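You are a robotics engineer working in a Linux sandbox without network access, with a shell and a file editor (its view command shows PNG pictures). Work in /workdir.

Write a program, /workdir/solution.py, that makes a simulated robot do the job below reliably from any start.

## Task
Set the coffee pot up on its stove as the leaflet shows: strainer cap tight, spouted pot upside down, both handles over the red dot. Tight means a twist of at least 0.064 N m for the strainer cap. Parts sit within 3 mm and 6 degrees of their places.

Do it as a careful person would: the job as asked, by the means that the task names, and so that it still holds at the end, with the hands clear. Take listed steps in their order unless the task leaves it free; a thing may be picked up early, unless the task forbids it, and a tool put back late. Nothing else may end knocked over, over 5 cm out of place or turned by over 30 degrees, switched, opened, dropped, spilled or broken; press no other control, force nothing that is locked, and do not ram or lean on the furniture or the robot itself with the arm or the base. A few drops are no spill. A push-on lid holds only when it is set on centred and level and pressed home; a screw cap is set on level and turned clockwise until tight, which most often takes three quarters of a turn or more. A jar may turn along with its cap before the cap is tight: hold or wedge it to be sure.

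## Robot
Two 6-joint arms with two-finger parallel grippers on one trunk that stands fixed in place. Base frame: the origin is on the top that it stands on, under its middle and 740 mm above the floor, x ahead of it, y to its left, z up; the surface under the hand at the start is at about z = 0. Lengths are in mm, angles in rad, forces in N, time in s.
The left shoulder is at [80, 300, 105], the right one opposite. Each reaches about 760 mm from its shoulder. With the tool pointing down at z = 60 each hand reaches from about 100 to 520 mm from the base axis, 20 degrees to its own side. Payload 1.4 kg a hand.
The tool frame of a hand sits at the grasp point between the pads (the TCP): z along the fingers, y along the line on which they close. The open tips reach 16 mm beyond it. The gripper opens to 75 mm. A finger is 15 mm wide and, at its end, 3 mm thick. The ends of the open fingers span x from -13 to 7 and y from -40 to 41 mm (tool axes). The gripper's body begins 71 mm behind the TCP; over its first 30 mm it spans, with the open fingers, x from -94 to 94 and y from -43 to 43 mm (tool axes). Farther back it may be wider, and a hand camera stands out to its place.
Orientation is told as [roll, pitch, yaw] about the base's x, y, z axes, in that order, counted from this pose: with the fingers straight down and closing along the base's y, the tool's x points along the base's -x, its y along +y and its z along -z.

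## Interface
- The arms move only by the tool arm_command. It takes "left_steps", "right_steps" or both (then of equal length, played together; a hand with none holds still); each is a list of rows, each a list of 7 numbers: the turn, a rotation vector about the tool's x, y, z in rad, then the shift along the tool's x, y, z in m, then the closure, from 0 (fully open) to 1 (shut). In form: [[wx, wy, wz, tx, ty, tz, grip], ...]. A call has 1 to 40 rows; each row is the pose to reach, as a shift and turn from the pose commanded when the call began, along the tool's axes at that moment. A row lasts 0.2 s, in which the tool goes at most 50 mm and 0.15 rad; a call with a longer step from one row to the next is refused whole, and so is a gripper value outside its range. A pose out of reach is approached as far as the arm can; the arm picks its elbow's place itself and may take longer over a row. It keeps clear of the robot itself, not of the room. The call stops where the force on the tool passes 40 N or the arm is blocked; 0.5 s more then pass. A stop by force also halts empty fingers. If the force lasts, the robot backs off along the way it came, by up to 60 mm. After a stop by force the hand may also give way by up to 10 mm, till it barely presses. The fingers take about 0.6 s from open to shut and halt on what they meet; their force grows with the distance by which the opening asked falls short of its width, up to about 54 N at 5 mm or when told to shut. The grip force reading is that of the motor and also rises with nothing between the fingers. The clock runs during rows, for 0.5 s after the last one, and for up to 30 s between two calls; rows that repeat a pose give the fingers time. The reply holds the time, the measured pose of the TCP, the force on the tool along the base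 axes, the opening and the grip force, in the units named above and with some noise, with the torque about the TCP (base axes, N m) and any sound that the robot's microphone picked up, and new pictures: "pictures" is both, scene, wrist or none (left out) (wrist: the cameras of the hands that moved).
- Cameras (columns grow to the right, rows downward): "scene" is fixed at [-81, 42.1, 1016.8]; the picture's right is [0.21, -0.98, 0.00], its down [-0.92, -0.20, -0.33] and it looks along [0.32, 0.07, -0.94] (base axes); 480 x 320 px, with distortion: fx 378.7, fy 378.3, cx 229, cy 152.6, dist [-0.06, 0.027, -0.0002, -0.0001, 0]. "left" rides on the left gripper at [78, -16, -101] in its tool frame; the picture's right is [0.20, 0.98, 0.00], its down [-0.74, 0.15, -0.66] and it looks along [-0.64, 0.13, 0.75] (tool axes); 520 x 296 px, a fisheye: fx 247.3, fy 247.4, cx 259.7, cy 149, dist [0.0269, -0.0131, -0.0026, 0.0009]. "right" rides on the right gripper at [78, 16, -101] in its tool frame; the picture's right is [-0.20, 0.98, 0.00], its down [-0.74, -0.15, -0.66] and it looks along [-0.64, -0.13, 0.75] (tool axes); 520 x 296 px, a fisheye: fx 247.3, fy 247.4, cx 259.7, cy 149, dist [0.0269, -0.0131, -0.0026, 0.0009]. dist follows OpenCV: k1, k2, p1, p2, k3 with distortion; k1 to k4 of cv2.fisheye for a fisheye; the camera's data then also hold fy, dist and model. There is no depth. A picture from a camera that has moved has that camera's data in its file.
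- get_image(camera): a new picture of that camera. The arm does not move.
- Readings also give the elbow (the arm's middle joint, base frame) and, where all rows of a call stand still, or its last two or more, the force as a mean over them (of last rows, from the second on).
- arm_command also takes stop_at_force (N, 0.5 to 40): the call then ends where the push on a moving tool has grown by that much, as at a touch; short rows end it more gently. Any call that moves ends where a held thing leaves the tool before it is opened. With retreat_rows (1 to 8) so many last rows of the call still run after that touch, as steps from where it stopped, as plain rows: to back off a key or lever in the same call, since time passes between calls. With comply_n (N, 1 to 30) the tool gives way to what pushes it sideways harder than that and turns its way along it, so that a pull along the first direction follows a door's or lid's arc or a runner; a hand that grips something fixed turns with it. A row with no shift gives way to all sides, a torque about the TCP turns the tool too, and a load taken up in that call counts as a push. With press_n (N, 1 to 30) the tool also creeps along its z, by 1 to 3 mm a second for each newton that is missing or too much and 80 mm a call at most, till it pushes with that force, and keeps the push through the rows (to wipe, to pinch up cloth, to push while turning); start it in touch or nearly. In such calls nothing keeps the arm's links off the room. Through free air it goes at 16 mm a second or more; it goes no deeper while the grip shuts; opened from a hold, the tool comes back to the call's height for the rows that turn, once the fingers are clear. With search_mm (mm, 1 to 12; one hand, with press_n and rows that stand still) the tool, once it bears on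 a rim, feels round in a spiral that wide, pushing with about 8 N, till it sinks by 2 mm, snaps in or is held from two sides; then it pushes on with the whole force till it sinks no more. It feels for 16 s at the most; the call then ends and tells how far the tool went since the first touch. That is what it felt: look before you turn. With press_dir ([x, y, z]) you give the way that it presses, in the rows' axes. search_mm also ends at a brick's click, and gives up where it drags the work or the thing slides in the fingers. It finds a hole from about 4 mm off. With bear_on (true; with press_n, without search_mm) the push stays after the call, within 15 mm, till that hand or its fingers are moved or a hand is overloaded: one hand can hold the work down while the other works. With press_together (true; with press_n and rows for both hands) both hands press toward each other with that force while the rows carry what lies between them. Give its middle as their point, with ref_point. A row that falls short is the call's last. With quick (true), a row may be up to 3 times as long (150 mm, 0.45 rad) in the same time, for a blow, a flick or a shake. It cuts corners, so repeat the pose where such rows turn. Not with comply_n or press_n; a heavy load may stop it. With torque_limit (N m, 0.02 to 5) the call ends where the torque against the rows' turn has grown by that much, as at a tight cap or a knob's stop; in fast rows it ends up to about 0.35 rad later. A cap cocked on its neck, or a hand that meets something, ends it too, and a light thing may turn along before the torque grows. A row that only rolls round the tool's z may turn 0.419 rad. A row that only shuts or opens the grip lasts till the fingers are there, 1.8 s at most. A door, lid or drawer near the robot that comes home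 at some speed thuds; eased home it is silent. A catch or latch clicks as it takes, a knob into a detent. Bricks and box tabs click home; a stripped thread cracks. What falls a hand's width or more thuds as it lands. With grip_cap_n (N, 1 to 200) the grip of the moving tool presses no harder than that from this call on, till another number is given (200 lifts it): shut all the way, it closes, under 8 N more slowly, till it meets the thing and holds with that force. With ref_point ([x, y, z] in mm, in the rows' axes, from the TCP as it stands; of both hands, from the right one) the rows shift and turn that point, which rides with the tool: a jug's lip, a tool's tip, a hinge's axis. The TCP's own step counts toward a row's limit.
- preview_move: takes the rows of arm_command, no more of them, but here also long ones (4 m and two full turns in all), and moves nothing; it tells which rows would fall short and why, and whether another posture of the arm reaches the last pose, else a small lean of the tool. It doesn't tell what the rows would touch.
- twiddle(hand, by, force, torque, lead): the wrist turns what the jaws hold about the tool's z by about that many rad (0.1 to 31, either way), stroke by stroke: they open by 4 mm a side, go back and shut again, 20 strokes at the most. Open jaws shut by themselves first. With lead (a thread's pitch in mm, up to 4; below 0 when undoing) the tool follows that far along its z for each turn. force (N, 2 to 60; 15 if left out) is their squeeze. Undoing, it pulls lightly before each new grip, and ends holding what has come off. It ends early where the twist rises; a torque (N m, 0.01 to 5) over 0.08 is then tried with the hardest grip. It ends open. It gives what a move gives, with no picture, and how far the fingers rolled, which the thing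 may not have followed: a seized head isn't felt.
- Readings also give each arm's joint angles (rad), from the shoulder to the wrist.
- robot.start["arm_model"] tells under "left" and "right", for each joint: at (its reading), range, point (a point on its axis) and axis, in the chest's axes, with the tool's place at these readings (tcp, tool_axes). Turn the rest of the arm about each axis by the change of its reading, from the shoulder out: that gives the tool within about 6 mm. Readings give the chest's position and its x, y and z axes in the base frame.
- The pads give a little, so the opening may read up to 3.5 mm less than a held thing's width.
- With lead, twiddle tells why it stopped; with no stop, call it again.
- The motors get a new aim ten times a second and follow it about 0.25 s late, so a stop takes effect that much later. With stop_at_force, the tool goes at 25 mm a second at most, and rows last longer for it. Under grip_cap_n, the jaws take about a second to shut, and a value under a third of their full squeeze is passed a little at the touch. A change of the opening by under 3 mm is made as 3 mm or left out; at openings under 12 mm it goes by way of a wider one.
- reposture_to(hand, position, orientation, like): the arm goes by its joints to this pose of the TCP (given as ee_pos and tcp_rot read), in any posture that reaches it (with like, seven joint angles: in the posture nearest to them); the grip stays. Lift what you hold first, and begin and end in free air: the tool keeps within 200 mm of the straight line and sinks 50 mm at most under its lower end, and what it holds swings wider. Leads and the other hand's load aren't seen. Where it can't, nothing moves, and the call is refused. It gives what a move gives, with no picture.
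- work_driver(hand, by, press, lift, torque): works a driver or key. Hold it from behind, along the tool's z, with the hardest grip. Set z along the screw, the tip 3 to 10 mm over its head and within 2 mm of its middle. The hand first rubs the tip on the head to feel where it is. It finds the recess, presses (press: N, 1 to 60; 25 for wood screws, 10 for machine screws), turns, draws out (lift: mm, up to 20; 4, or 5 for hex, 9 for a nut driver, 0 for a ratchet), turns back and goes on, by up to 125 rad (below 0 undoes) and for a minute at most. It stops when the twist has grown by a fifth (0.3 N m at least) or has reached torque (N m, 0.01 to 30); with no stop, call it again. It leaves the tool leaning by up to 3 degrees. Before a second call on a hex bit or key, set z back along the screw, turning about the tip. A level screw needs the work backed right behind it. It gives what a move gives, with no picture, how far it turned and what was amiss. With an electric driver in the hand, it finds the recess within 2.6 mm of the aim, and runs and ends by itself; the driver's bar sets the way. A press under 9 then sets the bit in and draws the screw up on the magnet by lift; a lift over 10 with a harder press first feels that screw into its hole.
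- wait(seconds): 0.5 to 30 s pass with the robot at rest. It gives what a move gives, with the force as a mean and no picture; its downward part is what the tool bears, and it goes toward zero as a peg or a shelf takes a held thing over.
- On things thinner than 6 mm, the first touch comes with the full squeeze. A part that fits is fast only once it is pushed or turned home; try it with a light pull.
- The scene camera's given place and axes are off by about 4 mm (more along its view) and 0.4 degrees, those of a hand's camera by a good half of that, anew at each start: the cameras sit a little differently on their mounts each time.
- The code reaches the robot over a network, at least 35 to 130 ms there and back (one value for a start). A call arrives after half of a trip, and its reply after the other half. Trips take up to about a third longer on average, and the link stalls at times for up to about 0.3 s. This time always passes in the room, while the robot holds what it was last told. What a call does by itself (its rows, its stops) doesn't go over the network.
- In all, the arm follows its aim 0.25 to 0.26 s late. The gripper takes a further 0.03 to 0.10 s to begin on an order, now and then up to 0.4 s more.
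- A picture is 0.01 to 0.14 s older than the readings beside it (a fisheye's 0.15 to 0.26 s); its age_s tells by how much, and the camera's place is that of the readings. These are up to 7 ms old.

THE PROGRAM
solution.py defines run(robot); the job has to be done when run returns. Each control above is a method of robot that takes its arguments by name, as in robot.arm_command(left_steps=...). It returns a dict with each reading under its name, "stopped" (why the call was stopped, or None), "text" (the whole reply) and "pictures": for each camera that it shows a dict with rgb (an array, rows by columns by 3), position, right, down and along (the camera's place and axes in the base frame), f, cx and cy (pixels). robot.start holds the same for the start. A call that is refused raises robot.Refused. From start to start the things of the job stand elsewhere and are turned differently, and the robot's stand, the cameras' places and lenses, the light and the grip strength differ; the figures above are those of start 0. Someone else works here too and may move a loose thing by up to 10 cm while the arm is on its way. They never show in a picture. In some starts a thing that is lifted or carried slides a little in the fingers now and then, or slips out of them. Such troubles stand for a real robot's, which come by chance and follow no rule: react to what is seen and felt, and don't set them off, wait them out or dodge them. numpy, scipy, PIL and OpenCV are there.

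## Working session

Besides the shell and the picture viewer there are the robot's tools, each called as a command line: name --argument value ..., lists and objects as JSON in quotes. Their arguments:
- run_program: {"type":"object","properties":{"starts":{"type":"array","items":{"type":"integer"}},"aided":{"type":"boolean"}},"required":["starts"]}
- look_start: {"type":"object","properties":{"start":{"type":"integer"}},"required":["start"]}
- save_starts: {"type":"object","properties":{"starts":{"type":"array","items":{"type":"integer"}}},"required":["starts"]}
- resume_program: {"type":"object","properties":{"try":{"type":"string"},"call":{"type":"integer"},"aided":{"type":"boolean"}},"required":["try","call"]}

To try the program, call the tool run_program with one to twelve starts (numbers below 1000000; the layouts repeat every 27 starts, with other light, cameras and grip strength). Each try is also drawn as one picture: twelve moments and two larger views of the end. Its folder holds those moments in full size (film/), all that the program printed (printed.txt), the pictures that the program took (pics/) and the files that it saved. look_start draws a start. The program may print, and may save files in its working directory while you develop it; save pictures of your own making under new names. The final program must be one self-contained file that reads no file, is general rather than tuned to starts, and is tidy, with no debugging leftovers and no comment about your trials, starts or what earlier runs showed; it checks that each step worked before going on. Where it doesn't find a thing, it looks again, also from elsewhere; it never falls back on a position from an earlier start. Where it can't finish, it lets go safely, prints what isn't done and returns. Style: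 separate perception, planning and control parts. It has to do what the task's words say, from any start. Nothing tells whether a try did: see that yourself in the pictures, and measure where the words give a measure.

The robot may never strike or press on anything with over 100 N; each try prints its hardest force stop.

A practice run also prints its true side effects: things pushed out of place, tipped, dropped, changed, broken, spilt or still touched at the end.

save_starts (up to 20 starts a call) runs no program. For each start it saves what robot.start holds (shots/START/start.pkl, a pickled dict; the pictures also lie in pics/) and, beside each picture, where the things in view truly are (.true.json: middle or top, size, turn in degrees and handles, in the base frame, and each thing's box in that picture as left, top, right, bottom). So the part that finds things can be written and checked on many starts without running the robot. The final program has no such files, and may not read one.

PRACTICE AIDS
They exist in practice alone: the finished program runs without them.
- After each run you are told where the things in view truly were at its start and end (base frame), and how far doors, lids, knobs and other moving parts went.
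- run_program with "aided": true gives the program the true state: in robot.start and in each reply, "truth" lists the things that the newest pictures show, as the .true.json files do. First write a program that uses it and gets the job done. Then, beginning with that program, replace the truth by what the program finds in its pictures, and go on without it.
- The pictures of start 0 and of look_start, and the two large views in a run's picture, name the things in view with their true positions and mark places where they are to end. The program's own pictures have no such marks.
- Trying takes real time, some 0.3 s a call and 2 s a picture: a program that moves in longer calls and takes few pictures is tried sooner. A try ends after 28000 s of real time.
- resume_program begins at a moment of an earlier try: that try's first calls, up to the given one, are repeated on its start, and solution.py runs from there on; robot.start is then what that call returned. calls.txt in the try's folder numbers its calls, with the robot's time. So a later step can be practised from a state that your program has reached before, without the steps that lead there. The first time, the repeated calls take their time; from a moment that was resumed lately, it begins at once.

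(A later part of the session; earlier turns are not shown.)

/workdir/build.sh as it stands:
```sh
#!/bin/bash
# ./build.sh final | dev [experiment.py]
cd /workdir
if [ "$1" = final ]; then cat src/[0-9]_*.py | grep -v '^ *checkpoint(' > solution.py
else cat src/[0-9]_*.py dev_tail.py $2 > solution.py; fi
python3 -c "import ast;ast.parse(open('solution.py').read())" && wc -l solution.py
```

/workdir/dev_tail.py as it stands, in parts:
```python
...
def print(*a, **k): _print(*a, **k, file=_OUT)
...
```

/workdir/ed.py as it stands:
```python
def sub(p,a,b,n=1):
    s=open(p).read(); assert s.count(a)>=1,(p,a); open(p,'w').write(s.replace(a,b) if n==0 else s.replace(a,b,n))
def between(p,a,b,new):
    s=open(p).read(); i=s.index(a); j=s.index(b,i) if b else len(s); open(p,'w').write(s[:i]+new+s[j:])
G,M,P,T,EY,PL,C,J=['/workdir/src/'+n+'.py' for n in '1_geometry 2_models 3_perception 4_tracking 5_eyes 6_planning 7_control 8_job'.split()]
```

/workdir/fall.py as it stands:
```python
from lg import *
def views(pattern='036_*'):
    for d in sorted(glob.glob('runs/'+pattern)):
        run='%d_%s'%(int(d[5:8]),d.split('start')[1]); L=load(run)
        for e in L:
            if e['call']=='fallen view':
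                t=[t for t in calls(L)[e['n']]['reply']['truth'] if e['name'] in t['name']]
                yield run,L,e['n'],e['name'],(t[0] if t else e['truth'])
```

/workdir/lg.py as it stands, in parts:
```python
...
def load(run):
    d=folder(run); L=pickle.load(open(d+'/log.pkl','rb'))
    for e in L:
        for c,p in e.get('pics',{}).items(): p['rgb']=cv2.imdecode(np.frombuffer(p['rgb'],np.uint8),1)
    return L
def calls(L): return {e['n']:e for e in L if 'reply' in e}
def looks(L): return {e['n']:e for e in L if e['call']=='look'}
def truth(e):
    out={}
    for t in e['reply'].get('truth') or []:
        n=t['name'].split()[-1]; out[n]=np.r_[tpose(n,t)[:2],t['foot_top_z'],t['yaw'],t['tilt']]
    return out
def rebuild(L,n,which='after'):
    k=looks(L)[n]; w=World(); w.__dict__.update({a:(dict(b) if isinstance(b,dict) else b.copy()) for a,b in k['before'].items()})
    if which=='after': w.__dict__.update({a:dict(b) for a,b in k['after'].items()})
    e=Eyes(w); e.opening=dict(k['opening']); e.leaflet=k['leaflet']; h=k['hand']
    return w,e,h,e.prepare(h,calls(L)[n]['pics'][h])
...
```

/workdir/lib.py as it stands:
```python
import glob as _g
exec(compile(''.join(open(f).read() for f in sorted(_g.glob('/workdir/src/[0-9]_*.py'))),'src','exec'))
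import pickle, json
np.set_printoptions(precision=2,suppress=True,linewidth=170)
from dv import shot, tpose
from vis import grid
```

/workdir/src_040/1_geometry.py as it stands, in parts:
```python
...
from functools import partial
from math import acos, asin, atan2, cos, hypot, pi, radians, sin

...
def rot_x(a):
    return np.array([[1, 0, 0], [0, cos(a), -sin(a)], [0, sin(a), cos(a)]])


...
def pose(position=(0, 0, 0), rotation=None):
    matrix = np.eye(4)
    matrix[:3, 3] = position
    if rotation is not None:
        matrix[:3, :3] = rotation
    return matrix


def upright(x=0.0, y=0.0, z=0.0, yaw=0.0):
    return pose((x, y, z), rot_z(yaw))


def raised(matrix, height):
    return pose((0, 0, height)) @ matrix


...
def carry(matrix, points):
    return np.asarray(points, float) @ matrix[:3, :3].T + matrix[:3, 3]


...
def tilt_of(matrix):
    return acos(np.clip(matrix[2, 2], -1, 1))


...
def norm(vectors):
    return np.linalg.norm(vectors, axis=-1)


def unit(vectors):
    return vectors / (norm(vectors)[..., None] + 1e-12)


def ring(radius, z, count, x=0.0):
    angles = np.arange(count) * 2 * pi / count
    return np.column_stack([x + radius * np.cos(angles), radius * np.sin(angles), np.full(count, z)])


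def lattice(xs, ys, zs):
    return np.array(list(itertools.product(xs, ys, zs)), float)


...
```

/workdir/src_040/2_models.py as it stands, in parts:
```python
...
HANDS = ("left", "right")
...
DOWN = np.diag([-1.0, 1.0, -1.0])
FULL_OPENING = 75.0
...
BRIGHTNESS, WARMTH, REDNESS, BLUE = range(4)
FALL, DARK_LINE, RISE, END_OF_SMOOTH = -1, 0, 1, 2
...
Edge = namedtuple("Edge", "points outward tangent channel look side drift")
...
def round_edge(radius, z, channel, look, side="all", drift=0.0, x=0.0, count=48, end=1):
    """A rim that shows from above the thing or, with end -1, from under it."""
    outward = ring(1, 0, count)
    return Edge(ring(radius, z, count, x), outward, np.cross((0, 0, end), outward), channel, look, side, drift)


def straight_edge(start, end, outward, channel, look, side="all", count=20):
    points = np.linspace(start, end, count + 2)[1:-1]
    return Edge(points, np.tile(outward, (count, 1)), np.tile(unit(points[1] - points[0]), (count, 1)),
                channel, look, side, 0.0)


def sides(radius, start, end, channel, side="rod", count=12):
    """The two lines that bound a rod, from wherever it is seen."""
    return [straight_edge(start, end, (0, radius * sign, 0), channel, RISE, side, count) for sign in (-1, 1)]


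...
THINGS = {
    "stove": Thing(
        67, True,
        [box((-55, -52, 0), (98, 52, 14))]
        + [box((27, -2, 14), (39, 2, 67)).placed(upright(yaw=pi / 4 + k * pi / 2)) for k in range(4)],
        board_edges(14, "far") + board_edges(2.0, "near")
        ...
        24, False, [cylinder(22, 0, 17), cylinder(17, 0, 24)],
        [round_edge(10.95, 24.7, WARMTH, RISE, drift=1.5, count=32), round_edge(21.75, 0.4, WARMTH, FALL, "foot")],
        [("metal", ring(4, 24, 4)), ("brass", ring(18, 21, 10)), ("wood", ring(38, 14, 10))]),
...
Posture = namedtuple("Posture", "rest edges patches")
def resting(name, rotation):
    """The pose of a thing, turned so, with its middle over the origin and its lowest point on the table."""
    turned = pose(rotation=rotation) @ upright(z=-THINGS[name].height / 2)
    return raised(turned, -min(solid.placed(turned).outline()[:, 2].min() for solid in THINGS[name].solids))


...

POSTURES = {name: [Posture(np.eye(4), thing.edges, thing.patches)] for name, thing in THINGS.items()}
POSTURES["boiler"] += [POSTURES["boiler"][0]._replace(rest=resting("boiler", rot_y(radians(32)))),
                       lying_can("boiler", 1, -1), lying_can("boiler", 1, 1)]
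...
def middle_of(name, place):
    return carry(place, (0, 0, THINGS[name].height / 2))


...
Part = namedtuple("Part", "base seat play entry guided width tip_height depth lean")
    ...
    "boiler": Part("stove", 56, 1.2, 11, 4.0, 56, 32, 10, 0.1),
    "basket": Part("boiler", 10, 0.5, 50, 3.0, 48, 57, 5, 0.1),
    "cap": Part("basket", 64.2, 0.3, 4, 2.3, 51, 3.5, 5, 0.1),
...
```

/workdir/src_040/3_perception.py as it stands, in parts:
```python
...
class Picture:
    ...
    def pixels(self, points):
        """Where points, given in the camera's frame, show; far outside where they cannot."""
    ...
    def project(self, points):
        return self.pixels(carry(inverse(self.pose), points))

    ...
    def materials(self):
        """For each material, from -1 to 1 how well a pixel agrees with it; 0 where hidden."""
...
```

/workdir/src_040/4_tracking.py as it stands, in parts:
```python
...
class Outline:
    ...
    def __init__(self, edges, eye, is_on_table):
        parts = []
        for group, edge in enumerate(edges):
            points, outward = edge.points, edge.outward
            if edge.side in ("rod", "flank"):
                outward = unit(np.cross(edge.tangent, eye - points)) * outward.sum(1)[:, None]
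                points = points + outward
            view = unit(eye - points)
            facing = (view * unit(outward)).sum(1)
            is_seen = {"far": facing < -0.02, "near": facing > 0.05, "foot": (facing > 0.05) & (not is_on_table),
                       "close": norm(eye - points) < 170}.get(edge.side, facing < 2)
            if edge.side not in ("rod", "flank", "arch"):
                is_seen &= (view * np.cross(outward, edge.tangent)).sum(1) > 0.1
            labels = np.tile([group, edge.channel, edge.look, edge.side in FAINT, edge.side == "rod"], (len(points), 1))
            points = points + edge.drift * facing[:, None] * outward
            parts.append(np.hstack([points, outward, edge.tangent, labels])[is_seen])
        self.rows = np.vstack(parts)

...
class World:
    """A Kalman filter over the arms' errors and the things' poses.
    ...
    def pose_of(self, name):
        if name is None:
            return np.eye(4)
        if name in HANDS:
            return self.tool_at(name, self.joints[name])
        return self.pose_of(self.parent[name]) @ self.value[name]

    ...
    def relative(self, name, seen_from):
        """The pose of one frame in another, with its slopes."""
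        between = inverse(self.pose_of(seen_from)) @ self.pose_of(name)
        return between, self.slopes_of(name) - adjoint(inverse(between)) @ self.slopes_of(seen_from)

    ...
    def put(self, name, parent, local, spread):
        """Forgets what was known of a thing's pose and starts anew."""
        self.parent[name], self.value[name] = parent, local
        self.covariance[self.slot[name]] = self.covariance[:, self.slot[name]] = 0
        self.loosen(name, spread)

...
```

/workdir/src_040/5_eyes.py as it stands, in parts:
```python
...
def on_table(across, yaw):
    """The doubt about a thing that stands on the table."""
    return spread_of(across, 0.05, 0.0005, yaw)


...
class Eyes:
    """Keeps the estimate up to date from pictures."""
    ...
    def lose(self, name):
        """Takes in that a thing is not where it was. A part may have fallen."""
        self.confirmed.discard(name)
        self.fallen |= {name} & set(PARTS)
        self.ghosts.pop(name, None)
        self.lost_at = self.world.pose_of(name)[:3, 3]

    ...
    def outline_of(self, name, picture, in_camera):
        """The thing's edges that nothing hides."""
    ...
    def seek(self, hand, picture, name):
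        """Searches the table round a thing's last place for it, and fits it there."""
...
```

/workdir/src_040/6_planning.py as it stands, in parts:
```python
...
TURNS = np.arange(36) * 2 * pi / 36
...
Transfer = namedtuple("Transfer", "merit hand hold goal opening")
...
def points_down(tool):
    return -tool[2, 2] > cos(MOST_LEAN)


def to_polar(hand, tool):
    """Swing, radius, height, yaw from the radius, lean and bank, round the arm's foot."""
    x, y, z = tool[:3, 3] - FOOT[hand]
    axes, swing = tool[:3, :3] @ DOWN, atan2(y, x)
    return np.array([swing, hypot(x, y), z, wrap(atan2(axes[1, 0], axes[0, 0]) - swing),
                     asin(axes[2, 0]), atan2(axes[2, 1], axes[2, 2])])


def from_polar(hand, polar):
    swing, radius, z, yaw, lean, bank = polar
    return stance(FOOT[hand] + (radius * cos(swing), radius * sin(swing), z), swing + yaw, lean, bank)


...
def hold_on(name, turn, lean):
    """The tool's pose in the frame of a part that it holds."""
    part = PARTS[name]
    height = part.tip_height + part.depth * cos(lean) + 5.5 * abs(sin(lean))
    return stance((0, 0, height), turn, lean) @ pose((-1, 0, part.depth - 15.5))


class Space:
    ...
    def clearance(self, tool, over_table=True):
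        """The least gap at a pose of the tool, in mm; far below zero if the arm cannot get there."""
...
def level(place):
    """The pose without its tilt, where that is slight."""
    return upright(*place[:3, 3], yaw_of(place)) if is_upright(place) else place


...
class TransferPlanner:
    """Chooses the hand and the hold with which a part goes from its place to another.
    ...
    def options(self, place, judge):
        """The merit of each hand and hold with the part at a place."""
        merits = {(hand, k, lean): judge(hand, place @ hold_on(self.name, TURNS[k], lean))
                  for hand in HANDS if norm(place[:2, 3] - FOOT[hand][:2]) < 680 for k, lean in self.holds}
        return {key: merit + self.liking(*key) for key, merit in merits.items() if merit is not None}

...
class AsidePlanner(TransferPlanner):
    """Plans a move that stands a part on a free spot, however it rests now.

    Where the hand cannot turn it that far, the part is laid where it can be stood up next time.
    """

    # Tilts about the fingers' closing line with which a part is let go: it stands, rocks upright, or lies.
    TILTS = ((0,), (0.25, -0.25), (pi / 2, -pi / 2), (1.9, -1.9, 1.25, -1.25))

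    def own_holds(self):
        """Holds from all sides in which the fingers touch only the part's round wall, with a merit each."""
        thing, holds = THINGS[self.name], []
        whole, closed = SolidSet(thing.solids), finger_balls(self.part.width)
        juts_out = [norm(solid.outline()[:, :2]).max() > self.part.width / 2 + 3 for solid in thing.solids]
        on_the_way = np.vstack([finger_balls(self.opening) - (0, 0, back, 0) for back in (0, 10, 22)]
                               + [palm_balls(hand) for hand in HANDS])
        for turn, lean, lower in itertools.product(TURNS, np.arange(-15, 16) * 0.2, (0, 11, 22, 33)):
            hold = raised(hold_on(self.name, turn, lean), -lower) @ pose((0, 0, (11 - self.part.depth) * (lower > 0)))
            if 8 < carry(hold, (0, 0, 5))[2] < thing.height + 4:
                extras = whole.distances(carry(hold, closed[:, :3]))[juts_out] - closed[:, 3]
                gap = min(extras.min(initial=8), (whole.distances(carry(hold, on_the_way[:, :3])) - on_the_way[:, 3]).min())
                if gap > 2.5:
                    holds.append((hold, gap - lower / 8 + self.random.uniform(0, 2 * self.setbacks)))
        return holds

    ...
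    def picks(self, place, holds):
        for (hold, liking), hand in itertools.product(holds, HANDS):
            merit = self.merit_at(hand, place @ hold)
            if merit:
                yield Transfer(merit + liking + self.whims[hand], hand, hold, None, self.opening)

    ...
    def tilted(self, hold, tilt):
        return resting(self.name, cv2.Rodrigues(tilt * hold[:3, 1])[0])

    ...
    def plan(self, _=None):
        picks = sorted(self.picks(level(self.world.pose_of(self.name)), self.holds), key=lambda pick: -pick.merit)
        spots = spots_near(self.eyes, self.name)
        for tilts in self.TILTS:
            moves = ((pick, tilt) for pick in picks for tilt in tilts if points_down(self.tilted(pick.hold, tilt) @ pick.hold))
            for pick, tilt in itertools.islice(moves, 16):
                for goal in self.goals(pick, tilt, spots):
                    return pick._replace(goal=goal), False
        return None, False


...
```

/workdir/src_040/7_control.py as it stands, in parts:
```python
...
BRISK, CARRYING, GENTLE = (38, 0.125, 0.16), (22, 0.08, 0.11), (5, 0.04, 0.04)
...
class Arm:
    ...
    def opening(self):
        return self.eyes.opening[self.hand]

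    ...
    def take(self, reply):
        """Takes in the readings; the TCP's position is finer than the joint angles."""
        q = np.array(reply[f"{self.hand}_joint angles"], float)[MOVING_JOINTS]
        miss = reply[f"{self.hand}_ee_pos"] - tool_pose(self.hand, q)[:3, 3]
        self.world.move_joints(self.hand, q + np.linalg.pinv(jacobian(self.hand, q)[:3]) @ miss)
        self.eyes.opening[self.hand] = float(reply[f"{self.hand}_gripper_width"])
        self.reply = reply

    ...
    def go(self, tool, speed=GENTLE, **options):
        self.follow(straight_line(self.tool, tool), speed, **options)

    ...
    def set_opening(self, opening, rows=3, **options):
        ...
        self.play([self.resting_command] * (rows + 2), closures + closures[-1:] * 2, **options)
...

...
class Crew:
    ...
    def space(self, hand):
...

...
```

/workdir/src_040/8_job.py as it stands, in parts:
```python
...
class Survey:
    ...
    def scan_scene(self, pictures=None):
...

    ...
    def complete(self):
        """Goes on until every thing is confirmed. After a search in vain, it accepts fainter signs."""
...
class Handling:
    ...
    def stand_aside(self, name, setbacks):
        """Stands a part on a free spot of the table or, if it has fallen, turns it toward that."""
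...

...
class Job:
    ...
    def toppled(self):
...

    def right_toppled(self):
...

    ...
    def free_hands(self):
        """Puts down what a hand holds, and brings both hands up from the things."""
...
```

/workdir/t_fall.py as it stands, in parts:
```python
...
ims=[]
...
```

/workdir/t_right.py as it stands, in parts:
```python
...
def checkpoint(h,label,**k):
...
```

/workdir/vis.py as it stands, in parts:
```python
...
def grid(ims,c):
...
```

```bash
cd /workdir && cat > t_bg.py <<'E'
exec(open('lg.py').read().split("if __name__")[0])
import glob
for run in sys.argv[1:]:
  for d in sorted(glob.glob('runs/%03d_start*'%int(run))):
    try: L=pickle.load(open(d+'/log.pkl','rb'))
    except Exception: continue
    c=calls(L); lk=looks(L)
    for n,e in c.items():
        if e['where'].startswith('grip<take') and not c[n-1]['where'].startswith('grip'):
            m=max(k for k in lk if k<n)
            if lk[m]['first']!=('basket',): continue
            h=lk[m]['hand']; w=World(); w.__dict__.update({a:dict(b) for a,b in lk[m]['after'].items()})
            t=w.relative(h,'basket')[0]; tips=carry(t,[(x,y,15.5) for x in (-4,6.5) for y in (-25,25)])
            r1=e['reply']; r2=c[n+1]['reply']
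            s=''
            if n+1 in lk and lk[n+1]['after']['parent']['basket']==h:
                w2=World(); w2.__dict__.update({a:dict(b) for a,b in lk[n+1]['after'].items()}); t2=w2.relative(h,'basket')[0]; s='after %.1f'%carry(t2,[(x,y,15.5) for x in (-4,6.5) for y in (-25,25)])[:,2].min()
            print(d[5:],n,h[0],'lean %.2f'%asin((t[:3,:3]@DOWN)[2,0]),'tips z',tips[:,2].round(1),'w',r1[h+'_gripper_width'],r1[h+'_gripper_force'],'->',r2[h+'_gripper_width'],r2[h+'_gripper_force'],s,r1['stopped'] and 'STOP1' or '',r2['stopped'] and 'STOP2' or '')
E
python3 t_bg.py 39 40
```

```text
039_start39 65 l lean 0.25 tips z [59.7 59.5 57.1 56.9] w 53.9 0.0 -> 49.0 51.7 after 56.8  
039_start40 111 l lean 0.38 tips z [60.3 60.3 56.4 56.4] w 54.3 0.0 -> 49.1 54.8 after 56.2  
039_start48 68 l lean 0.26 tips z [60.1 60.  57.5 57.3] w 53.4 0.0 -> 44.1 34.2   STOP2
039_start48 82 l lean 0.25 tips z [59.6 59.6 57.  57. ] w 54.2 0.1 -> 44.1 55.4 after 56.3  
039_start49 125 l lean 0.38 tips z [62.4 62.3 58.5 58.4] w 54.5 0.0 -> 48.8 55.5 after 58.1  
039_start50 70 r lean 0.38 tips z [61.7 61.7 57.8 57.8] w 53.8 0.3 -> 49.0 52.4 after 57.1  
039_start51 133 l lean 0.38 tips z [61.1 61.1 57.2 57.2] w 54.0 0.1 -> 43.8 56.7 after 57.5  
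039_start52 86 l lean 0.38 tips z [61.3 61.2 57.4 57.4] w 53.9 0.0 -> 49.0 54.8 after 57.3  
039_start53 86 r lean 0.38 tips z [60.6 60.8 56.7 56.9] w 53.9 0.1 -> 48.7 49.0 after 56.8  
039_start53 102 r lean 0.52 tips z [62.  62.  56.8 56.8] w 53.9 0.0 -> 49.0 49.5 after 56.9  
039_start54 72 l lean 0.25 tips z [59.7 59.8 57.1 57.2] w 53.8 0.1 -> 48.8 52.8 after 57.0  
039_start55 66 l lean 0.38 tips z [60.6 60.8 56.8 57. ] w 53.6 0.0 -> 48.8 56.8 after 57.2  
039_start56 76 l lean 0.25 tips z [57.6 57.9 55.1 55.4] w 54.0 48.6 -> 54.0 48.8  STOP1 
039_start56 89 l lean 0.25 tips z [59.2 59.1 56.6 56.5] w 54.0 0.1 -> 49.0 50.6 after 56.7  
039_start57 121 l lean 0.38 tips z [60.5 60.5 56.6 56.6] w 54.2 0.0 -> 44.0 48.4 after 56.7  
040_start48 68 l lean 0.25 tips z [59.1 59.  56.5 56.4] w 53.4 0.0 -> 48.8 57.4 after 56.6  
040_start58 73 l lean 0.38 tips z [60.2 60.1 56.4 56.2] w 54.0 0.2 -> 48.8 56.3 after 55.4  
040_start59 65 l lean 0.38 tips z [60.7 60.9 56.8 57. ] w 53.7 0.0 -> 48.9 55.4 after 55.9  
040_start60 79 l lean 0.38 tips z [60.5 60.6 56.7 56.7] w 54.4 0.0 -> 44.2 39.7 after 56.7  
040_start61 67 r lean 0.38 tips z [61.3 61.2 57.4 57.3] w 54.2 0.0 -> 49.0 56.1 after 57.2  
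040_start63 73 r lean 0.37 tips z [59.5 59.1 55.7 55.3] w 53.5 0.0 -> 49.0 59.0 after 55.1  
040_start64 72 r lean 0.38 tips z [61.1 61.2 57.2 57.3] w 53.6 0.2 -> 48.8 54.4 after 57.0  
040_start65 66 l lean 0.25 tips z [59.1 59.2 56.5 56.6] w 54.4 0.0 -> 49.1 57.9 after 56.8  
040_start66 73 l lean 0.25 tips z [59.5 59.7 56.9 57.1] w 54.6 0.0 -> 49.1 52.0 after 56.6  
040_start67 76 l lean 0.38 tips z [60.5 60.5 56.7 56.6] w 54.5 0.2 -> 48.9 54.6 after 55.6  
040_start68 73 r lean 0.25 tips z [58.3 58.4 55.7 55.8] w 54.0 57.1 -> 54.0 57.5  STOP1 
040_start68 86 r lean 0.25 tips z [60.1 60.2 57.5 57.6] w 53.5 0.1 -> 49.1 59.0 after 57.6  
```

```bash
cd /workdir && cat t_fall.py | head -60; cat > t_z.py <<'E'
exec(open('lg.py').read().split("if __name__")[0])
L=load('40_62'); ims=[]
for n in (48,49,50,52,53,54,62,71):
    w,e,h,p=rebuild(L,n); u=p.project(np.array([[153.,155,22]]))[0].astype(int)
    im=cv2.copyMakeBorder(calls(L)[n]['pics'][h]['rgb'][...,::-1].copy(),50,50,50,50,0)[u[1]:u[1]+100,u[0]:u[0]+100]
    wm=cv2.copyMakeBorder(p.channels[WARMTH],50,50,50,50,0)[u[1]:u[1]+100,u[0]:u[0]+100]
    bm=cv2.copyMakeBorder(p.materials()['brass'],50,50,50,50,0)[u[1]:u[1]+100,u[0]:u[0]+100]
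    g=lambda a:cv2.cvtColor(np.clip(a,0,255).astype(np.uint8),8)
    ims.append(cv2.resize(np.vstack([im,g(wm*1.5),g(bm*127+127)]),None,fx=2,fy=2,interpolation=cv2.INTER_CUBIC))
cv2.imwrite('v/a.png',np.hstack(ims))
E
python3 t_z.py
```

```text
from fall import *
import time
ims=[]
for run,L,n,name,t in views(sys.argv[1] if len(sys.argv)>1 else '036_*'):
    w,e,h,p=rebuild(L,n); e.fallen={name}; c=np.array(t['centre'])
    w.put(name,None,upright(c[0]+20,c[1]-20),on_table(40,1))
    res=[]; f0=Eyes.fit
    def spy(s,nm,pic,g,sp):
        f=f0(s,nm,pic,g,sp)
        if f: P=pic.pose@f.pose; res.append((f.support*f.met,len(f.slopes),P,sp))
        return f
    Eyes.fit=spy; t0=time.time(); ok=e.seek(h,p,name); Eyes.fit=f0
    P=w.pose_of(name); off={'boiler':30,'pot':14.5}.get(name,0)
    got=carry(P,(off,0,THINGS[name].height/2))
    same=[r[0] for r in res if r[2][:3,2]@P[:3,2]>0.9]; other=[r[0] for r in res if r[2][:3,2]@P[:3,2]<0.5]
    print(run,n,name,'true tilt',t['tilt'],ok,'err',(got-c).round(0),'tilt %.0f'%np.degrees(tilt_of(P)),'axis %.0f'%np.degrees(atan2(P[1,2],P[0,2])),'best %.2f other %.2f'%(max(same,default=0),max(other,default=0)),'fits',len(res),'%.1fs'%(time.time()-t0))
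    im=cv2.resize(calls(L)[n]['pics'][h]['rgb'][...,::-1],None,fx=2,fy=2,interpolation=cv2.INTER_CUBIC).copy()
    p.pose=w.pose_of((h,'camera')); g=w.relative(name,(h,'camera'))[0]; o=e.outline_of(name,p,g)
    for u in p.pixels(carry(g,o.points)): cv2.circle(im,tuple(int(x) for x in ((u+.5)*2-.5)*8),8,(0,255,0) if ok else (0,0,255),-1,cv2.LINE_AA,3)
    u=(p.project(c[None])[0]*2).astype(int); x0,y0=np.clip(u[0]-130,0,780),np.clip(u[1]-110,0,372)
    im=im[y0:y0+220,x0:x0+260].copy(); cv2.putText(im,f'{run} {n}',(5,15),0,.5,(255,0,255),1); ims.append(im)
cv2.imwrite('v/a.png',grid(ims,7))
```

View /workdir/v/a.png

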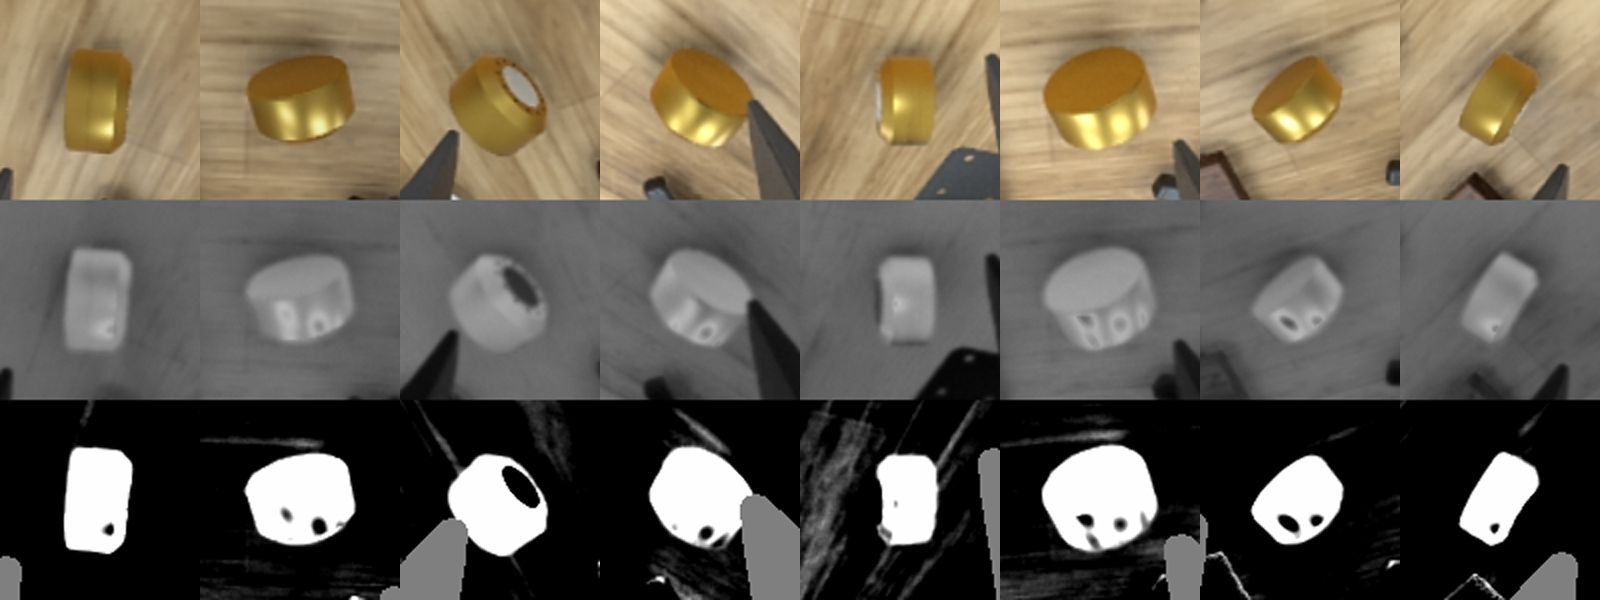

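```bash
cd /workdir && cat t_right.py; cat fall.py
```

```text
# kinematic test of righting: python3 t_right.py name posture n
src=open('t_dry.py').read(); exec(src[:src.index("for i in map(int")])
name,pk,N=sys.argv[1],int(sys.argv[2]),int(sys.argv[3]); ok=0
def checkpoint(h,label,**k):
    if 'transfer' in k:
        t=k['transfer']; tool=JOB.world.pose_of(t.hand); a=to_polar(t.hand,tool); b=to_polar(t.hand,t.goal@t.hold)
        OUT.append('%s[z%.0f lean %.1f b%.1f>%.1f tilt %.0f]'%(t.hand[0],carry(t.hold,(0,0,8))[2],a[4],a[5],b[4],np.degrees(tilt_of(t.goal))))
for i in range(N):
    rnd=np.random.default_rng(i); s,T=shot(i%27); OUT=[]
    for k in (27,54):
        if os.path.exists(f'shots/{i%27+k}'): T={**shot(i%27+k)[1],**T}
    r=R(); r.start=s; JOB=job=Job(r); t0=time.time(); w=job.world
    pic=job.eyes.prepare('scene',s['pictures']['scene']); job.eyes.find_leaflet(pic); job.eyes.map_table(pic)
    for n in THINGS: w.put(n,None,upright(*T[n][:2],0,T[n][2]),on_table(1,.01)); job.eyes.confirmed.add(n)
    for b in PARTS:
        if b==name: break
        w.put(b,PARTS[b].base,upright(z=PARTS[b].seat),on_table(1,.01))
    others=SolidSet(job.eyes.obstacles([name])+job.eyes.fixtures)
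    while 1:
        f=rnd.uniform(); xy=f*T[name][:2]+(1-f)*T['stove'][:2]+rnd.normal(size=2)*50; pl=upright(*xy,0,rnd.uniform(0,6.3))@POSTURES[name][pk].rest
        if min(others.distances(x.placed(pl).outline()).min() for x in THINGS[name].solids)>3: break
    w.put(name,None,pl,on_table(1,.01))
    for h in HANDS: job.crew.park(h)
    for k in range(5):
        try: job.setbacks=k; job.free_hands(); job.right_toppled()
        except Trouble as x: OUT.append('!'+str(x)[:40]); continue
        p=w.pose_of(name); tl=tilt_of(p)
        if tl<.3: ok+=1; break
        ax=np.cross((0,0,1),p[:3,2]); w.put(name,None,pose(middle_of(name,p)*(1,1,0))@resting(name,cv2.Rodrigues(unit(ax)*(pi/2-tl))[0]@p[:3,:3]),on_table(1,.01))
    else: OUT.append('FAILED')
    if 'FAILED' in OUT or len(sys.argv)>4: P(i,xy.round(),'%.0fs'%(time.time()-t0),' '.join(dict.fromkeys(OUT))[:200],flush=True)
P(name,pk,ok,'of',N)
from lg import *
def views(pattern='036_*'):
    for d in sorted(glob.glob('runs/'+pattern)):
        run='%d_%s'%(int(d[5:8]),d.split('start')[1]); L=load(run)
        for e in L:
            if e['call']=='fallen view':
                t=[t for t in calls(L)[e['n']]['reply']['truth'] if e['name'] in t['name']]
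                yield run,L,e['n'],e['name'],(t[0] if t else e['truth'])
```

```bash
cd /workdir && python3 - <<'E'
from ed import *
sub(G,'hypot, pi, radians, sin','hypot, pi, radians, sin, tan')
sub(M,'''def sides(radius, start, end, channel, side="rod", count=12):
    """The two lines that bound a rod, from wherever it is seen."""
    return [straight_edge(start, end, (0, radius * sign, 0), channel, RISE, side, count) for sign in (-1, 1)]
''','''def sides(radius, start, end, channel, side="rod", count=12, look=RISE):
    """The two lines that bound a rod, from wherever it is seen."""
    return [straight_edge(start, end, (0, radius * sign, 0), channel, look, side, count) for sign in (-1, 1)]


def brass_contour(radius, z, below, above):
    """A rim between faces that look up by two angles. It shows where only one of them is seen."""
    radial, middle = ring(1, 0, 32), (below + above) / 2
    return Edge(radius * radial + (0, 0, z), cos(middle) * radial + (0, 0, sin(middle)),
                tan(above - middle) * np.cross((0, 0, 1), radial), WARMTH, FALL, "contour", 0.0)
''')
sub(M,'''POSTURES = {name: [Posture(np.eye(4), thing.edges, thing.patches)] for name, thing in THINGS.items()}
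''','''def fallen_burner(tilt, brass, wood):
    return Posture(
        resting("burner", rot_x(tilt)),
        [THINGS["burner"].edges[0], brass_contour(21.8, 0.3, -pi / 2, 0), brass_contour(21.8, 17, 0, 0.7),
         brass_contour(17, 23, 0.7, pi / 2), *sides(21.8, (0, 0, 0), (0, 0, 17), WARMTH, "flank", 4, FALL)],
        [("brass", brass), ("wood", wood)])


POSTURES = {name: [Posture(np.eye(4), thing.edges, thing.patches)] for name, thing in THINGS.items()}
POSTURES["burner"] += [
    fallen_burner(pi / 2, lattice((-12, 0, 12), (-10, 10), [9]), ring(40, 12, 10) @ rot_x(pi / 2) + (0, -12, 12)),
    fallen_burner(pi, np.vstack([ring(15, 0, 8), ring(5, 0, 3)]), ring(38, 8, 10))]
''')
sub(T,'''            facing = (view * unit(outward)).sum(1)
            is_seen = {"far": facing < -0.02, "near": facing > 0.05, "foot": (facing > 0.05) & (not is_on_table),
                       "close": norm(eye - points) < 170}.get(edge.side, facing < 2)
            if edge.side not in ("rod", "flank", "arch"):
                is_seen &= (view * np.cross(outward, edge.tangent)).sum(1) > 0.1
''','''            facing, above = (view * unit(outward)).sum(1), (view * np.cross(outward, edge.tangent)).sum(1)
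            is_seen = {"far": facing < -0.02, "near": facing > 0.05, "foot": (facing > 0.05) & (not is_on_table),
                       "close": norm(eye - points) < 170, "contour": abs(facing) < abs(above)}.get(edge.side, facing < 2)
            if edge.side not in ("rod", "flank", "arch", "contour"):
                is_seen &= above > 0.1
''')
sub(M,'''Part("boiler", 10, 0.5, 50, 3.0, 48, 57, 5, 0.1)''','''Part("boiler", 10, 0.5, 50, 3.0, 47, 57.5, 5, 0.1)''')
sub(M,'''ring(40, 12, 10) @ rot_x(pi / 2) + (0, -12, 12))''','''ring(40, 0, 10) @ rot_x(pi / 2) + (0, 0, 12))''')
sub(PL,'''    # Tilts about the fingers' closing line with which a part is let go: it stands, rocks upright, or lies.
    TILTS = ((0,), (0.25, -0.25), (pi / 2, -pi / 2), (1.9, -1.9, 1.25, -1.25))

''','''    def tilts(self):
        """Tilts about the fingers' closing line with which the part may be let go: it stands, rocks upright, or lies."""
        is_flat = THINGS[self.name].height < 0.6 * self.part.width
        return ([0], [0.25], [0.65], [pi / 2], [1.75]) if is_flat else ([0], [0.25], [pi / 2], [1.9, 1.25])

''')
sub(PL,'''        for tilts in self.TILTS:
            moves = ((pick, tilt) for pick in picks for tilt in tilts if points_down(self.tilted(pick.hold, tilt) @ pick.hold))
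''','''        for tilts in self.tilts():
            moves = ((pick, sign * tilt) for pick in picks for tilt in tilts for sign in (1, -1)[:1 + (tilt > 0)]
                     if points_down(self.tilted(pick.hold, sign * tilt) @ pick.hold))
''')
E
cat > t_wb.py <<'E'
exec(open('lg.py').read().split("if __name__")[0])
import time
ims=[]
def test(run,ns,show):
  L=load(run)
  for n in ns or [k for k,e in looks(L).items() if e['first']==('burner',) and e['after']['parent'].get('burner',1) is None][:4]:
    w,e,h,p=rebuild(L,n); e.fallen={'burner'}; c=truth(calls(L)[n])['burner']
    w.put('burner',None,upright(c[0]+20,c[1]-20),on_table(40,1))
    res=[]; f0=Eyes.fit
    def spy(s,nm,pic,g,sp):
        f=f0(s,nm,pic,g,sp)
        if f: P=pic.pose@f.pose; res.append((f.support*f.met,len(f.slopes),P,sp))
        return f
    Eyes.fit=spy; t0=time.time(); ok=e.seek(h,p,'burner'); Eyes.fit=f0
    P=w.pose_of('burner'); got=middle_of('burner',P)
    same=[r[0] for r in res if r[2][:3,2]@P[:3,2]>0.9]; other=[r[0] for r in res if r[2][:3,2]@P[:3,2]<0.5]
    print(run,n,'true tilt',c[-1],ok,'err',(got[:2]-c[:2]).round(0),'tilt %.0f'%np.degrees(tilt_of(P)),'axis %.0f'%np.degrees(atan2(P[1,2],P[0,2])),'best %.1f other %.1f'%(max(same,default=0),max(other,default=0)),'fits',len(res),'%.1fs'%(time.time()-t0))
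    if show:
        im=cv2.resize(calls(L)[n]['pics'][h]['rgb'][...,::-1],None,fx=3,fy=3,interpolation=cv2.INTER_CUBIC).copy()
        p.pose=w.pose_of((h,'camera')); g=w.relative('burner',(h,'camera'))[0]; o=e.outline_of('burner',p,g)
        for u in p.pixels(carry(g,o.points)): cv2.circle(im,tuple(int(x) for x in ((u+.5)*3-.5)*8),10,(0,255,0) if ok else (0,0,255),-1,cv2.LINE_AA,3)
        u=(p.project(np.array([[*c[:2],22]]))[0]*3).astype(int); x0,y0=np.clip(u[0]-130,0,1300),np.clip(u[1]-110,0,660)
        ims.append(im[y0:y0+220,x0:x0+260].copy())
test('40_62',(48,49,50,52,53,54,62,71),1)
for r in ('40_58','40_60','40_63','39_52'): test(r,None,0)
cv2.imwrite('v/a.png',grid(ims,4))
E
python3 t_wb.py
```

```text
40_62 48 true tilt 90.0 True err [-1. -0.] tilt 90 axis 19 best 40.0 other 29.5 fits 26 0.3s
40_62 49 true tilt 90.0 True err [-1. -0.] tilt 90 axis 17 best 35.6 other 13.8 fits 26 0.3s
40_62 50 true tilt 90.0 True err [-3. -3.] tilt 84 axis 18 best 39.8 other 19.4 fits 26 0.3s
40_62 52 true tilt 90.0 True err [-0. -0.] tilt 90 axis 18 best 32.8 other 14.1 fits 50 0.5s
40_62 53 true tilt 90.0 True err [-4.  6.] tilt 87 axis 13 best 30.0 other 25.8 fits 26 0.3s
40_62 54 true tilt 90.0 True err [0. 0.] tilt 90 axis 16 best 30.8 other 15.6 fits 50 0.5s
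40_62 62 true tilt 90.0 True err [ 2. -2.] tilt 92 axis 17 best 37.8 other 16.3 fits 50 0.6s
40_62 71 true tilt 90.0 True err [-0. -4.] tilt 90 axis 18 best 33.5 other 30.0 fits 50 0.5s
40_58 22 true tilt 0.0 True err [ 1. -2.] tilt 0 axis 172 best 32.0 other 24.2 fits 52 0.6s
40_58 23 true tilt 0.0 True err [ 3. -2.] tilt 0 axis -107 best 32.0 other 26.8 fits 52 0.6s
40_58 26 true tilt 0.0 True err [ 3. -1.] tilt 0 axis 170 best 32.0 other 19.0 fits 28 0.4s
40_58 27 true tilt 0.0 True err [3. 0.] tilt 0 axis 174 best 32.0 other 6.9 fits 28 0.4s
40_60 12 true tilt 0.0 True err [5. 1.] tilt 0 axis 136 best 32.0 other 22.5 fits 48 0.6s
40_60 13 true tilt 0.0 True err [5. 0.] tilt 0 axis -159 best 32.0 other 25.2 fits 52 0.6s
40_60 26 true tilt 0.0 True err [ 5. -1.] tilt 0 axis 177 best 32.0 other 33.5 fits 28 0.3s
40_60 27 true tilt 0.0 True err [ 6. -1.] tilt 0 axis 171 best 32.0 other 17.2 fits 72 0.8s
40_63 22 true tilt 0.0 True err [-2. -0.] tilt 0 axis 155 best 32.0 other 22.3 fits 28 0.3s
40_63 23 true tilt 0.0 True err [-0. -1.] tilt 0 axis -142 best 32.0 other 21.9 fits 52 0.6s
40_63 28 true tilt 0.0 True err [-1. -0.] tilt 0 axis -173 best 32.0 other 26.0 fits 28 0.4s
40_63 29 true tilt 0.0 True err [-1.  0.] tilt 0 axis -178 best 32.0 other 6.9 fits 76 0.9s
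39_52 11 true tilt 0.0 True err [ 6. -5.] tilt 0 axis 93 best 32.0 other 25.0 fits 52 0.6s
39_52 12 true tilt 0.0 True err [ 4. -5.] tilt 0 axis 127 best 32.0 other 33.5 fits 50 0.6s
39_52 27 true tilt 0.0 True err [ 2. -0.] tilt 0 axis 120 best 32.0 other 40.0 fits 28 0.4s
39_52 28 true tilt 0.0 True err [ 2. -0.] tilt 0 axis -28 best 32.0 other 17.9 fits 52 0.6s
```

View /workdir/v/a.png

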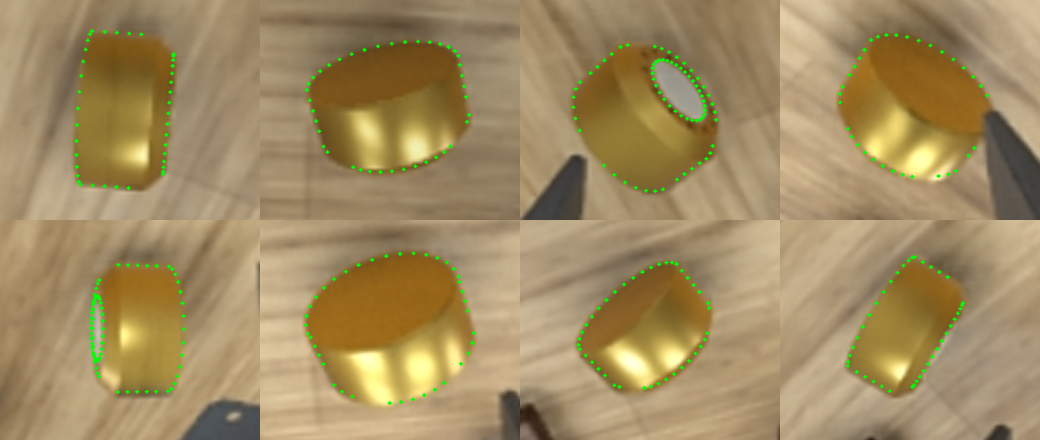

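```bash
cd /workdir && python3 - <<'E'
from ed import *
sub(M,'''round_edge(10.95, 24.7, WARMTH, RISE, drift=1.5, count=32), round''','''round_edge(10.95, 24.7, WARMTH, RISE, drift=1.5), round''')
sub(M,'''        [THINGS["burner"].edges[0], brass_contour(21.8, 0.3, -pi / 2, 0), brass_contour(21.8, 17, 0, 0.7),
         brass_contour(17, 23, 0.7, pi / 2), *sides(21.8, (0, 0, 0), (0, 0, 17), WARMTH, "flank", 4, FALL)],''','''        [brass_contour(21.8, 0.3, -pi / 2, 0), brass_contour(21.8, 17, 0, 0.7), brass_contour(17, 23, 0.7, pi / 2),
         *sides(21.8, (0, 0, 0), (0, 0, 17), WARMTH, "flank", 4, FALL), round_edge(10.95, 24.7, WARMTH, RISE, count=20)],''')
E
python3 t_wb.py | awk '{print $1,$2,$5,$(NF-12),$(NF-11),$(NF-10),$(NF-9),$(NF-8),$(NF-7),$(NF-6),$(NF-5),$(NF-4),$(NF-3)}' | cut -c1-100; export OMP_NUM_THREADS=1; (python3 t_right.py burner 1 10 v > v/d1.txt 2>&1 & python3 t_right.py burner 2 6 v > v/d2.txt 2>&1; wait); cat v/d1.txt v/d2.txt
```

```text
40_62 48 90.0 [-1. -0.] tilt 90 axis 19 best 40.0 other 29.5
40_62 49 90.0 [-1. -0.] tilt 90 axis 17 best 35.6 other 17.0
40_62 50 90.0 [-3. -3.] tilt 82 axis 18 best 29.8 other 19.4
40_62 52 90.0 [-0. -0.] tilt 90 axis 18 best 32.8 other 18.7
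40_62 53 90.0 [-4. 7.] tilt 86 axis 13 best 26.0 other 25.8
40_62 54 90.0 [0. 0.] tilt 90 axis 16 best 30.8 other 15.6
40_62 62 90.0 2. -2.] tilt 92 axis 17 best 37.8 other 12.7
40_62 71 90.0 [-0. -4.] tilt 90 axis 18 best 33.5 other 26.0
40_58 22 0.0 1. -2.] tilt 0 axis 171 best 48.0 other 24.2
40_58 23 0.0 3. -2.] tilt 0 axis -108 best 48.0 other 26.8
40_58 26 0.0 3. -1.] tilt 0 axis 172 best 48.0 other 19.0
40_58 27 0.0 [3. 0.] tilt 0 axis 174 best 48.0 other 10.6
40_60 12 0.0 [5. 1.] tilt 0 axis 140 best 48.0 other 22.5
40_60 13 0.0 [5. 0.] tilt 0 axis -159 best 48.0 other 25.2
40_60 26 0.0 5. -1.] tilt 0 axis 179 best 48.0 other 33.5
40_60 27 0.0 6. -1.] tilt 0 axis 171 best 48.0 other 17.2
40_63 22 0.0 [-2. -0.] tilt 0 axis 160 best 48.0 other 22.3
40_63 23 0.0 [-0. -1.] tilt 0 axis -141 best 48.0 other 21.9
40_63 28 0.0 [-1. -0.] tilt 0 axis -172 best 48.0 other 26.0
40_63 29 0.0 [-1. 0.] tilt 0 axis -179 best 48.0 other 7.6
39_52 11 0.0 6. -5.] tilt 0 axis 89 best 48.0 other 25.0
39_52 12 0.0 4. -5.] tilt 0 axis 126 best 48.0 other 33.5
39_52 27 0.0 2. -0.] tilt 0 axis 119 best 48.0 other 40.0
39_52 28 0.0 2. -0.] tilt 0 axis -32 best 48.0 other 17.1
0 [ 99. -85.] 4s r[z18 lean 0.2 b0.4>-0.8 tilt 37] r[z8 lean -0.2 b-0.0>0.8 tilt 37] r[z8 lean -0.2 b0.0>0.8 tilt 37] r[z8 lean -0.2 b0.2>0.8 tilt 37] FAILED
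1 [287. -11.] 1s r[z21 lean 0.8 b0.2>-0.8 tilt 0]
2 [359.  -9.] 2s r[z21 lean 0.8 b-0.0>-0.8 tilt 0] {1.5s}
3 [236. 229.] 1s l[z20 lean 0.6 b0.2>-0.8 tilt 14]
4 [299. -20.] 1s r[z21 lean 0.8 b0.0>-0.8 tilt 0]
5 [277.   6.] 2s r[z17 lean 0.2 b0.4>0.2 tilt 90] r[z22 lean -0.8 b0.2>0.8 tilt 0]
6 [436. -76.] 2s l[z20 lean 0.5 b0.4>-0.8 tilt 14] {1.4s}
7 [ 361. -210.] 2s r[z15 lean 0.4 b-0.0>0.4 tilt 90] l[z21 lean 0.8 b-0.0>-0.8 tilt 0]
8 [130.  -6.] 3s l[z15 lean 0.4 b0.4>0.4 tilt 90] r[z22 lean -0.8 b0.0>0.8 tilt 0] {1.9s}
9 [ 374. -330.] 1s r[z21 lean 0.8 b0.0>-0.8 tilt 0]
burner 1 9 of 10
0 [ 99. -85.] 3s r[z11 lean -0.7 b0.0>0.8 tilt 90] l[z22 lean -0.6 b-0.2>0.7 tilt 14]
1 [229. -16.] 4s !no hand can move the burner to where it  FAILED
2 [359.  -9.] 2s l[z11 lean -0.7 b-0.0>0.8 tilt 90] r[z22 lean -0.6 b0.2>0.7 tilt 14]
3 [236. 229.] 2s l[z11 lean -0.7 b-0.0>0.8 tilt 90] r[z22 lean -0.8 b-0.0>0.8 tilt 0]
4 [299. -20.] 2s r[z11 lean -0.7 b0.0>0.8 tilt 90] l[z22 lean -0.6 b-0.2>0.8 tilt 14]
5 [277.   6.] 4s !no hand can move the burner to where it  FAILED
burner 2 4 of 6
```

```bash
cd /workdir && python3 - <<'E'
from ed import *
sub(PL,'''        for turn, lean, lower in itertools.product(TURNS, np.arange(-15, 16) * 0.2, (0, 11, 22, 33)):
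            hold = raised(hold_on(self.name, turn, lean), -lower) @ pose((0, 0, (11 - self.part.depth) * (lower > 0)))
''','''        changes = [(0, 0)] + [(lower, 11 - self.part.depth) for lower in (0, 11, 22, 33)]
        for turn, lean, (lower, deeper) in itertools.product(TURNS, np.arange(-15, 16) * 0.2, changes):
            hold = raised(hold_on(self.name, turn, lean), -lower) @ pose((0, 0, deeper))
''')
sub(PL,'''gap - lower / 8 + self.random''','''gap + (4 * deeper - lower) / 8 + self.random''')
E
sed -i 's/if tl<.3: ok/if tl<.7: ok/' t_right.py; export OMP_NUM_THREADS=1; (python3 t_right.py burner 1 8 v > v/d1.txt 2>&1; python3 t_right.py boiler 1 8 >> v/d1.txt; python3 t_right.py boiler 2 8 >> v/d1.txt ) & (python3 t_right.py burner 2 6 v > v/d2.txt 2>&1; python3 t_right.py basket 1 8 v >> v/d2.txt;  python3 t_right.py basket 3 8 >> v/d2.txt); wait; cat v/d1.txt v/d2.txt
cat > e12.py <<'E'
def _right(job,name):
    world,eyes=job.world,job.eyes
    for k in range(7):
        try:
            job.free_hands(); job.survey.complete()
            _print('[%.0f/%s]'%(np.degrees(tilt_of(world.pose_of(name))),'%.0f'%_S['truth'][name][4] if name in _S['truth'] else '?'),end='')
            if not job.toppled(): _print(' UP #%d'%_S['n'],end='; '); return True
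            checkpoint(job,'right'); job.setbacks=k; job.right_toppled()
        except Trouble as x:
            _print('(%s)'%str(x)[:32],end='')
            if isinstance(x,Missing) and world.parent.get(x.name) not in HANDS: eyes.lose(x.name)
    _print(' FAILED',end='; ')
def experiment(robot):
    job=Job(robot); crew,world,eyes=job.crew,job.world,job.eyes
    rnd=np.random.default_rng(int(abs(robot.start['left_ee_pos'][0])*10))
    job.survey.scan_scene(robot.start['pictures']); job.survey.complete()
    t0,c0=AsidePlanner.tilts,AsidePlanner.can_be_stood_up
    for name in ('burner','basket','boiler'):
      try:
        if name=='burner':
            AsidePlanner.tilts=lambda s:([pi/2],[1.4]); AsidePlanner.can_be_stood_up=lambda s,p:True
            try: job.handling.stand_aside(name,0)
            finally: AsidePlanner.tilts,AsidePlanner.can_be_stood_up=t0,c0
        else:
            p=TransferPlanner(eyes,name,0,FULL_OPENING); picks=p.options(level(world.pose_of(name)),p.in_the_open)
            if not picks: continue
            hand,k,lean=max(picks,key=picks.get); arm=crew.arms[hand]
            job.handling.take(name,Transfer(0,hand,hold_on(name,TURNS[k],lean),None,75))
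            pol=to_polar(hand,arm.tool)
            for h in np.arange(rnd.uniform(70,130),20,-10):
                t=from_polar(hand,pol+(0,0,h,0,rnd.uniform(0.3,0.6),0))
                if crew.space(hand).clearance(t)>5: break
            arm.go(raised(arm.tool,25)); arm.go(t,CARRYING); arm.set_opening(75,2); eyes.opening[hand]=0
        _print(name,'dropped #%d'%_S['n'],end=' ')
      except Trouble as x:
        _print(name,'setup trouble',x,end='; ')
      if not _right(job,name): break
E
./build.sh dev e12.py
```

```text
0 [ 99. -85.] 1s r[z16 lean 0.4 b0.2>-0.6 tilt 37]
1 [287. -11.] 1s r[z21 lean 0.8 b0.2>-0.8 tilt 0]
2 [359.  -9.] 1s r[z16 lean -0.8 b-0.0>0.8 tilt 0]
3 [236. 229.] 1s l[z20 lean 0.6 b0.2>-0.8 tilt 14]
4 [299. -20.] 2s r[z16 lean -0.8 b-0.0>0.8 tilt 0]
5 [277.   6.] 2s l[z19 lean 0.4 b-0.0>0.4 tilt 90] r[z16 lean -0.8 b0.0>0.8 tilt 0]
6 [436. -76.] 3s l[z20 lean 0.5 b0.4>-0.8 tilt 14] {1.5s}
7 [ 361. -210.] 3s r[z19 lean 0.4 b0.0>0.4 tilt 90] l[z21 lean 0.8 b-0.0>-0.8 tilt 0] {0.7s}
burner 1 8 of 8
boiler 1 8 of 8
boiler 2 8 of 8
0 [ 99. -85.] 4s r[z11 lean -0.7 b0.0>0.8 tilt 90] l[z17 lean -0.6 b-0.2>0.7 tilt 14]
1 [229. -16.] 5s !no hand can move the burner to where it  FAILED
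2 [359.  -9.] 3s l[z11 lean -0.7 b-0.0>0.8 tilt 90] r[z17 lean -0.6 b0.2>0.7 tilt 14]
3 [236. 229.] 3s l[z11 lean -0.7 b-0.0>0.8 tilt 90] r[z16 lean -0.8 b0.0>0.8 tilt 0]
4 [299. -20.] 3s r[z11 lean -0.7 b0.0>0.8 tilt 90] l[z17 lean -0.6 b-0.2>0.8 tilt 14]
5 [277.   6.] 5s !no hand can move the burner to where it  FAILED
burner 2 4 of 6
0 [257. 239.] 2s r[z66 lean 0.7 b0.4>-0.8 tilt 0] {0.8s}
1 [248. 175.] 2s r[z66 lean 0.6 b0.6>-0.8 tilt 0]
2 [390. 133.] 2s r[z66 lean 0.7 b0.0>-0.8 tilt 0] {1.0s}
3 [225. 258.] 4s l[z29 lean 0.1 b0.0>0.2 tilt 90] r[z66 lean 0.8 b-0.0>-0.8 tilt 0]
4 [471. 282.] 4s l[z27 lean -0.7 b-0.0>-0.6 tilt 90] r[z66 lean 0.8 b-0.0>-0.8 tilt 0] {1.4s}
5 [325.  94.] 4s l[z29 lean 0.1 b-0.0>0.2 tilt 90] l[z67 lean -0.6 b-0.0>1.0 tilt 0]
6 [342. 118.] 2s l[z67 lean -0.5 b-0.4>1.0 tilt 0]
7 [111. 160.] 2s l[z67 lean -0.5 b-0.2>1.0 tilt 0]
basket 1 8 of 8
basket 3 8 of 8
2889 solution.py
```

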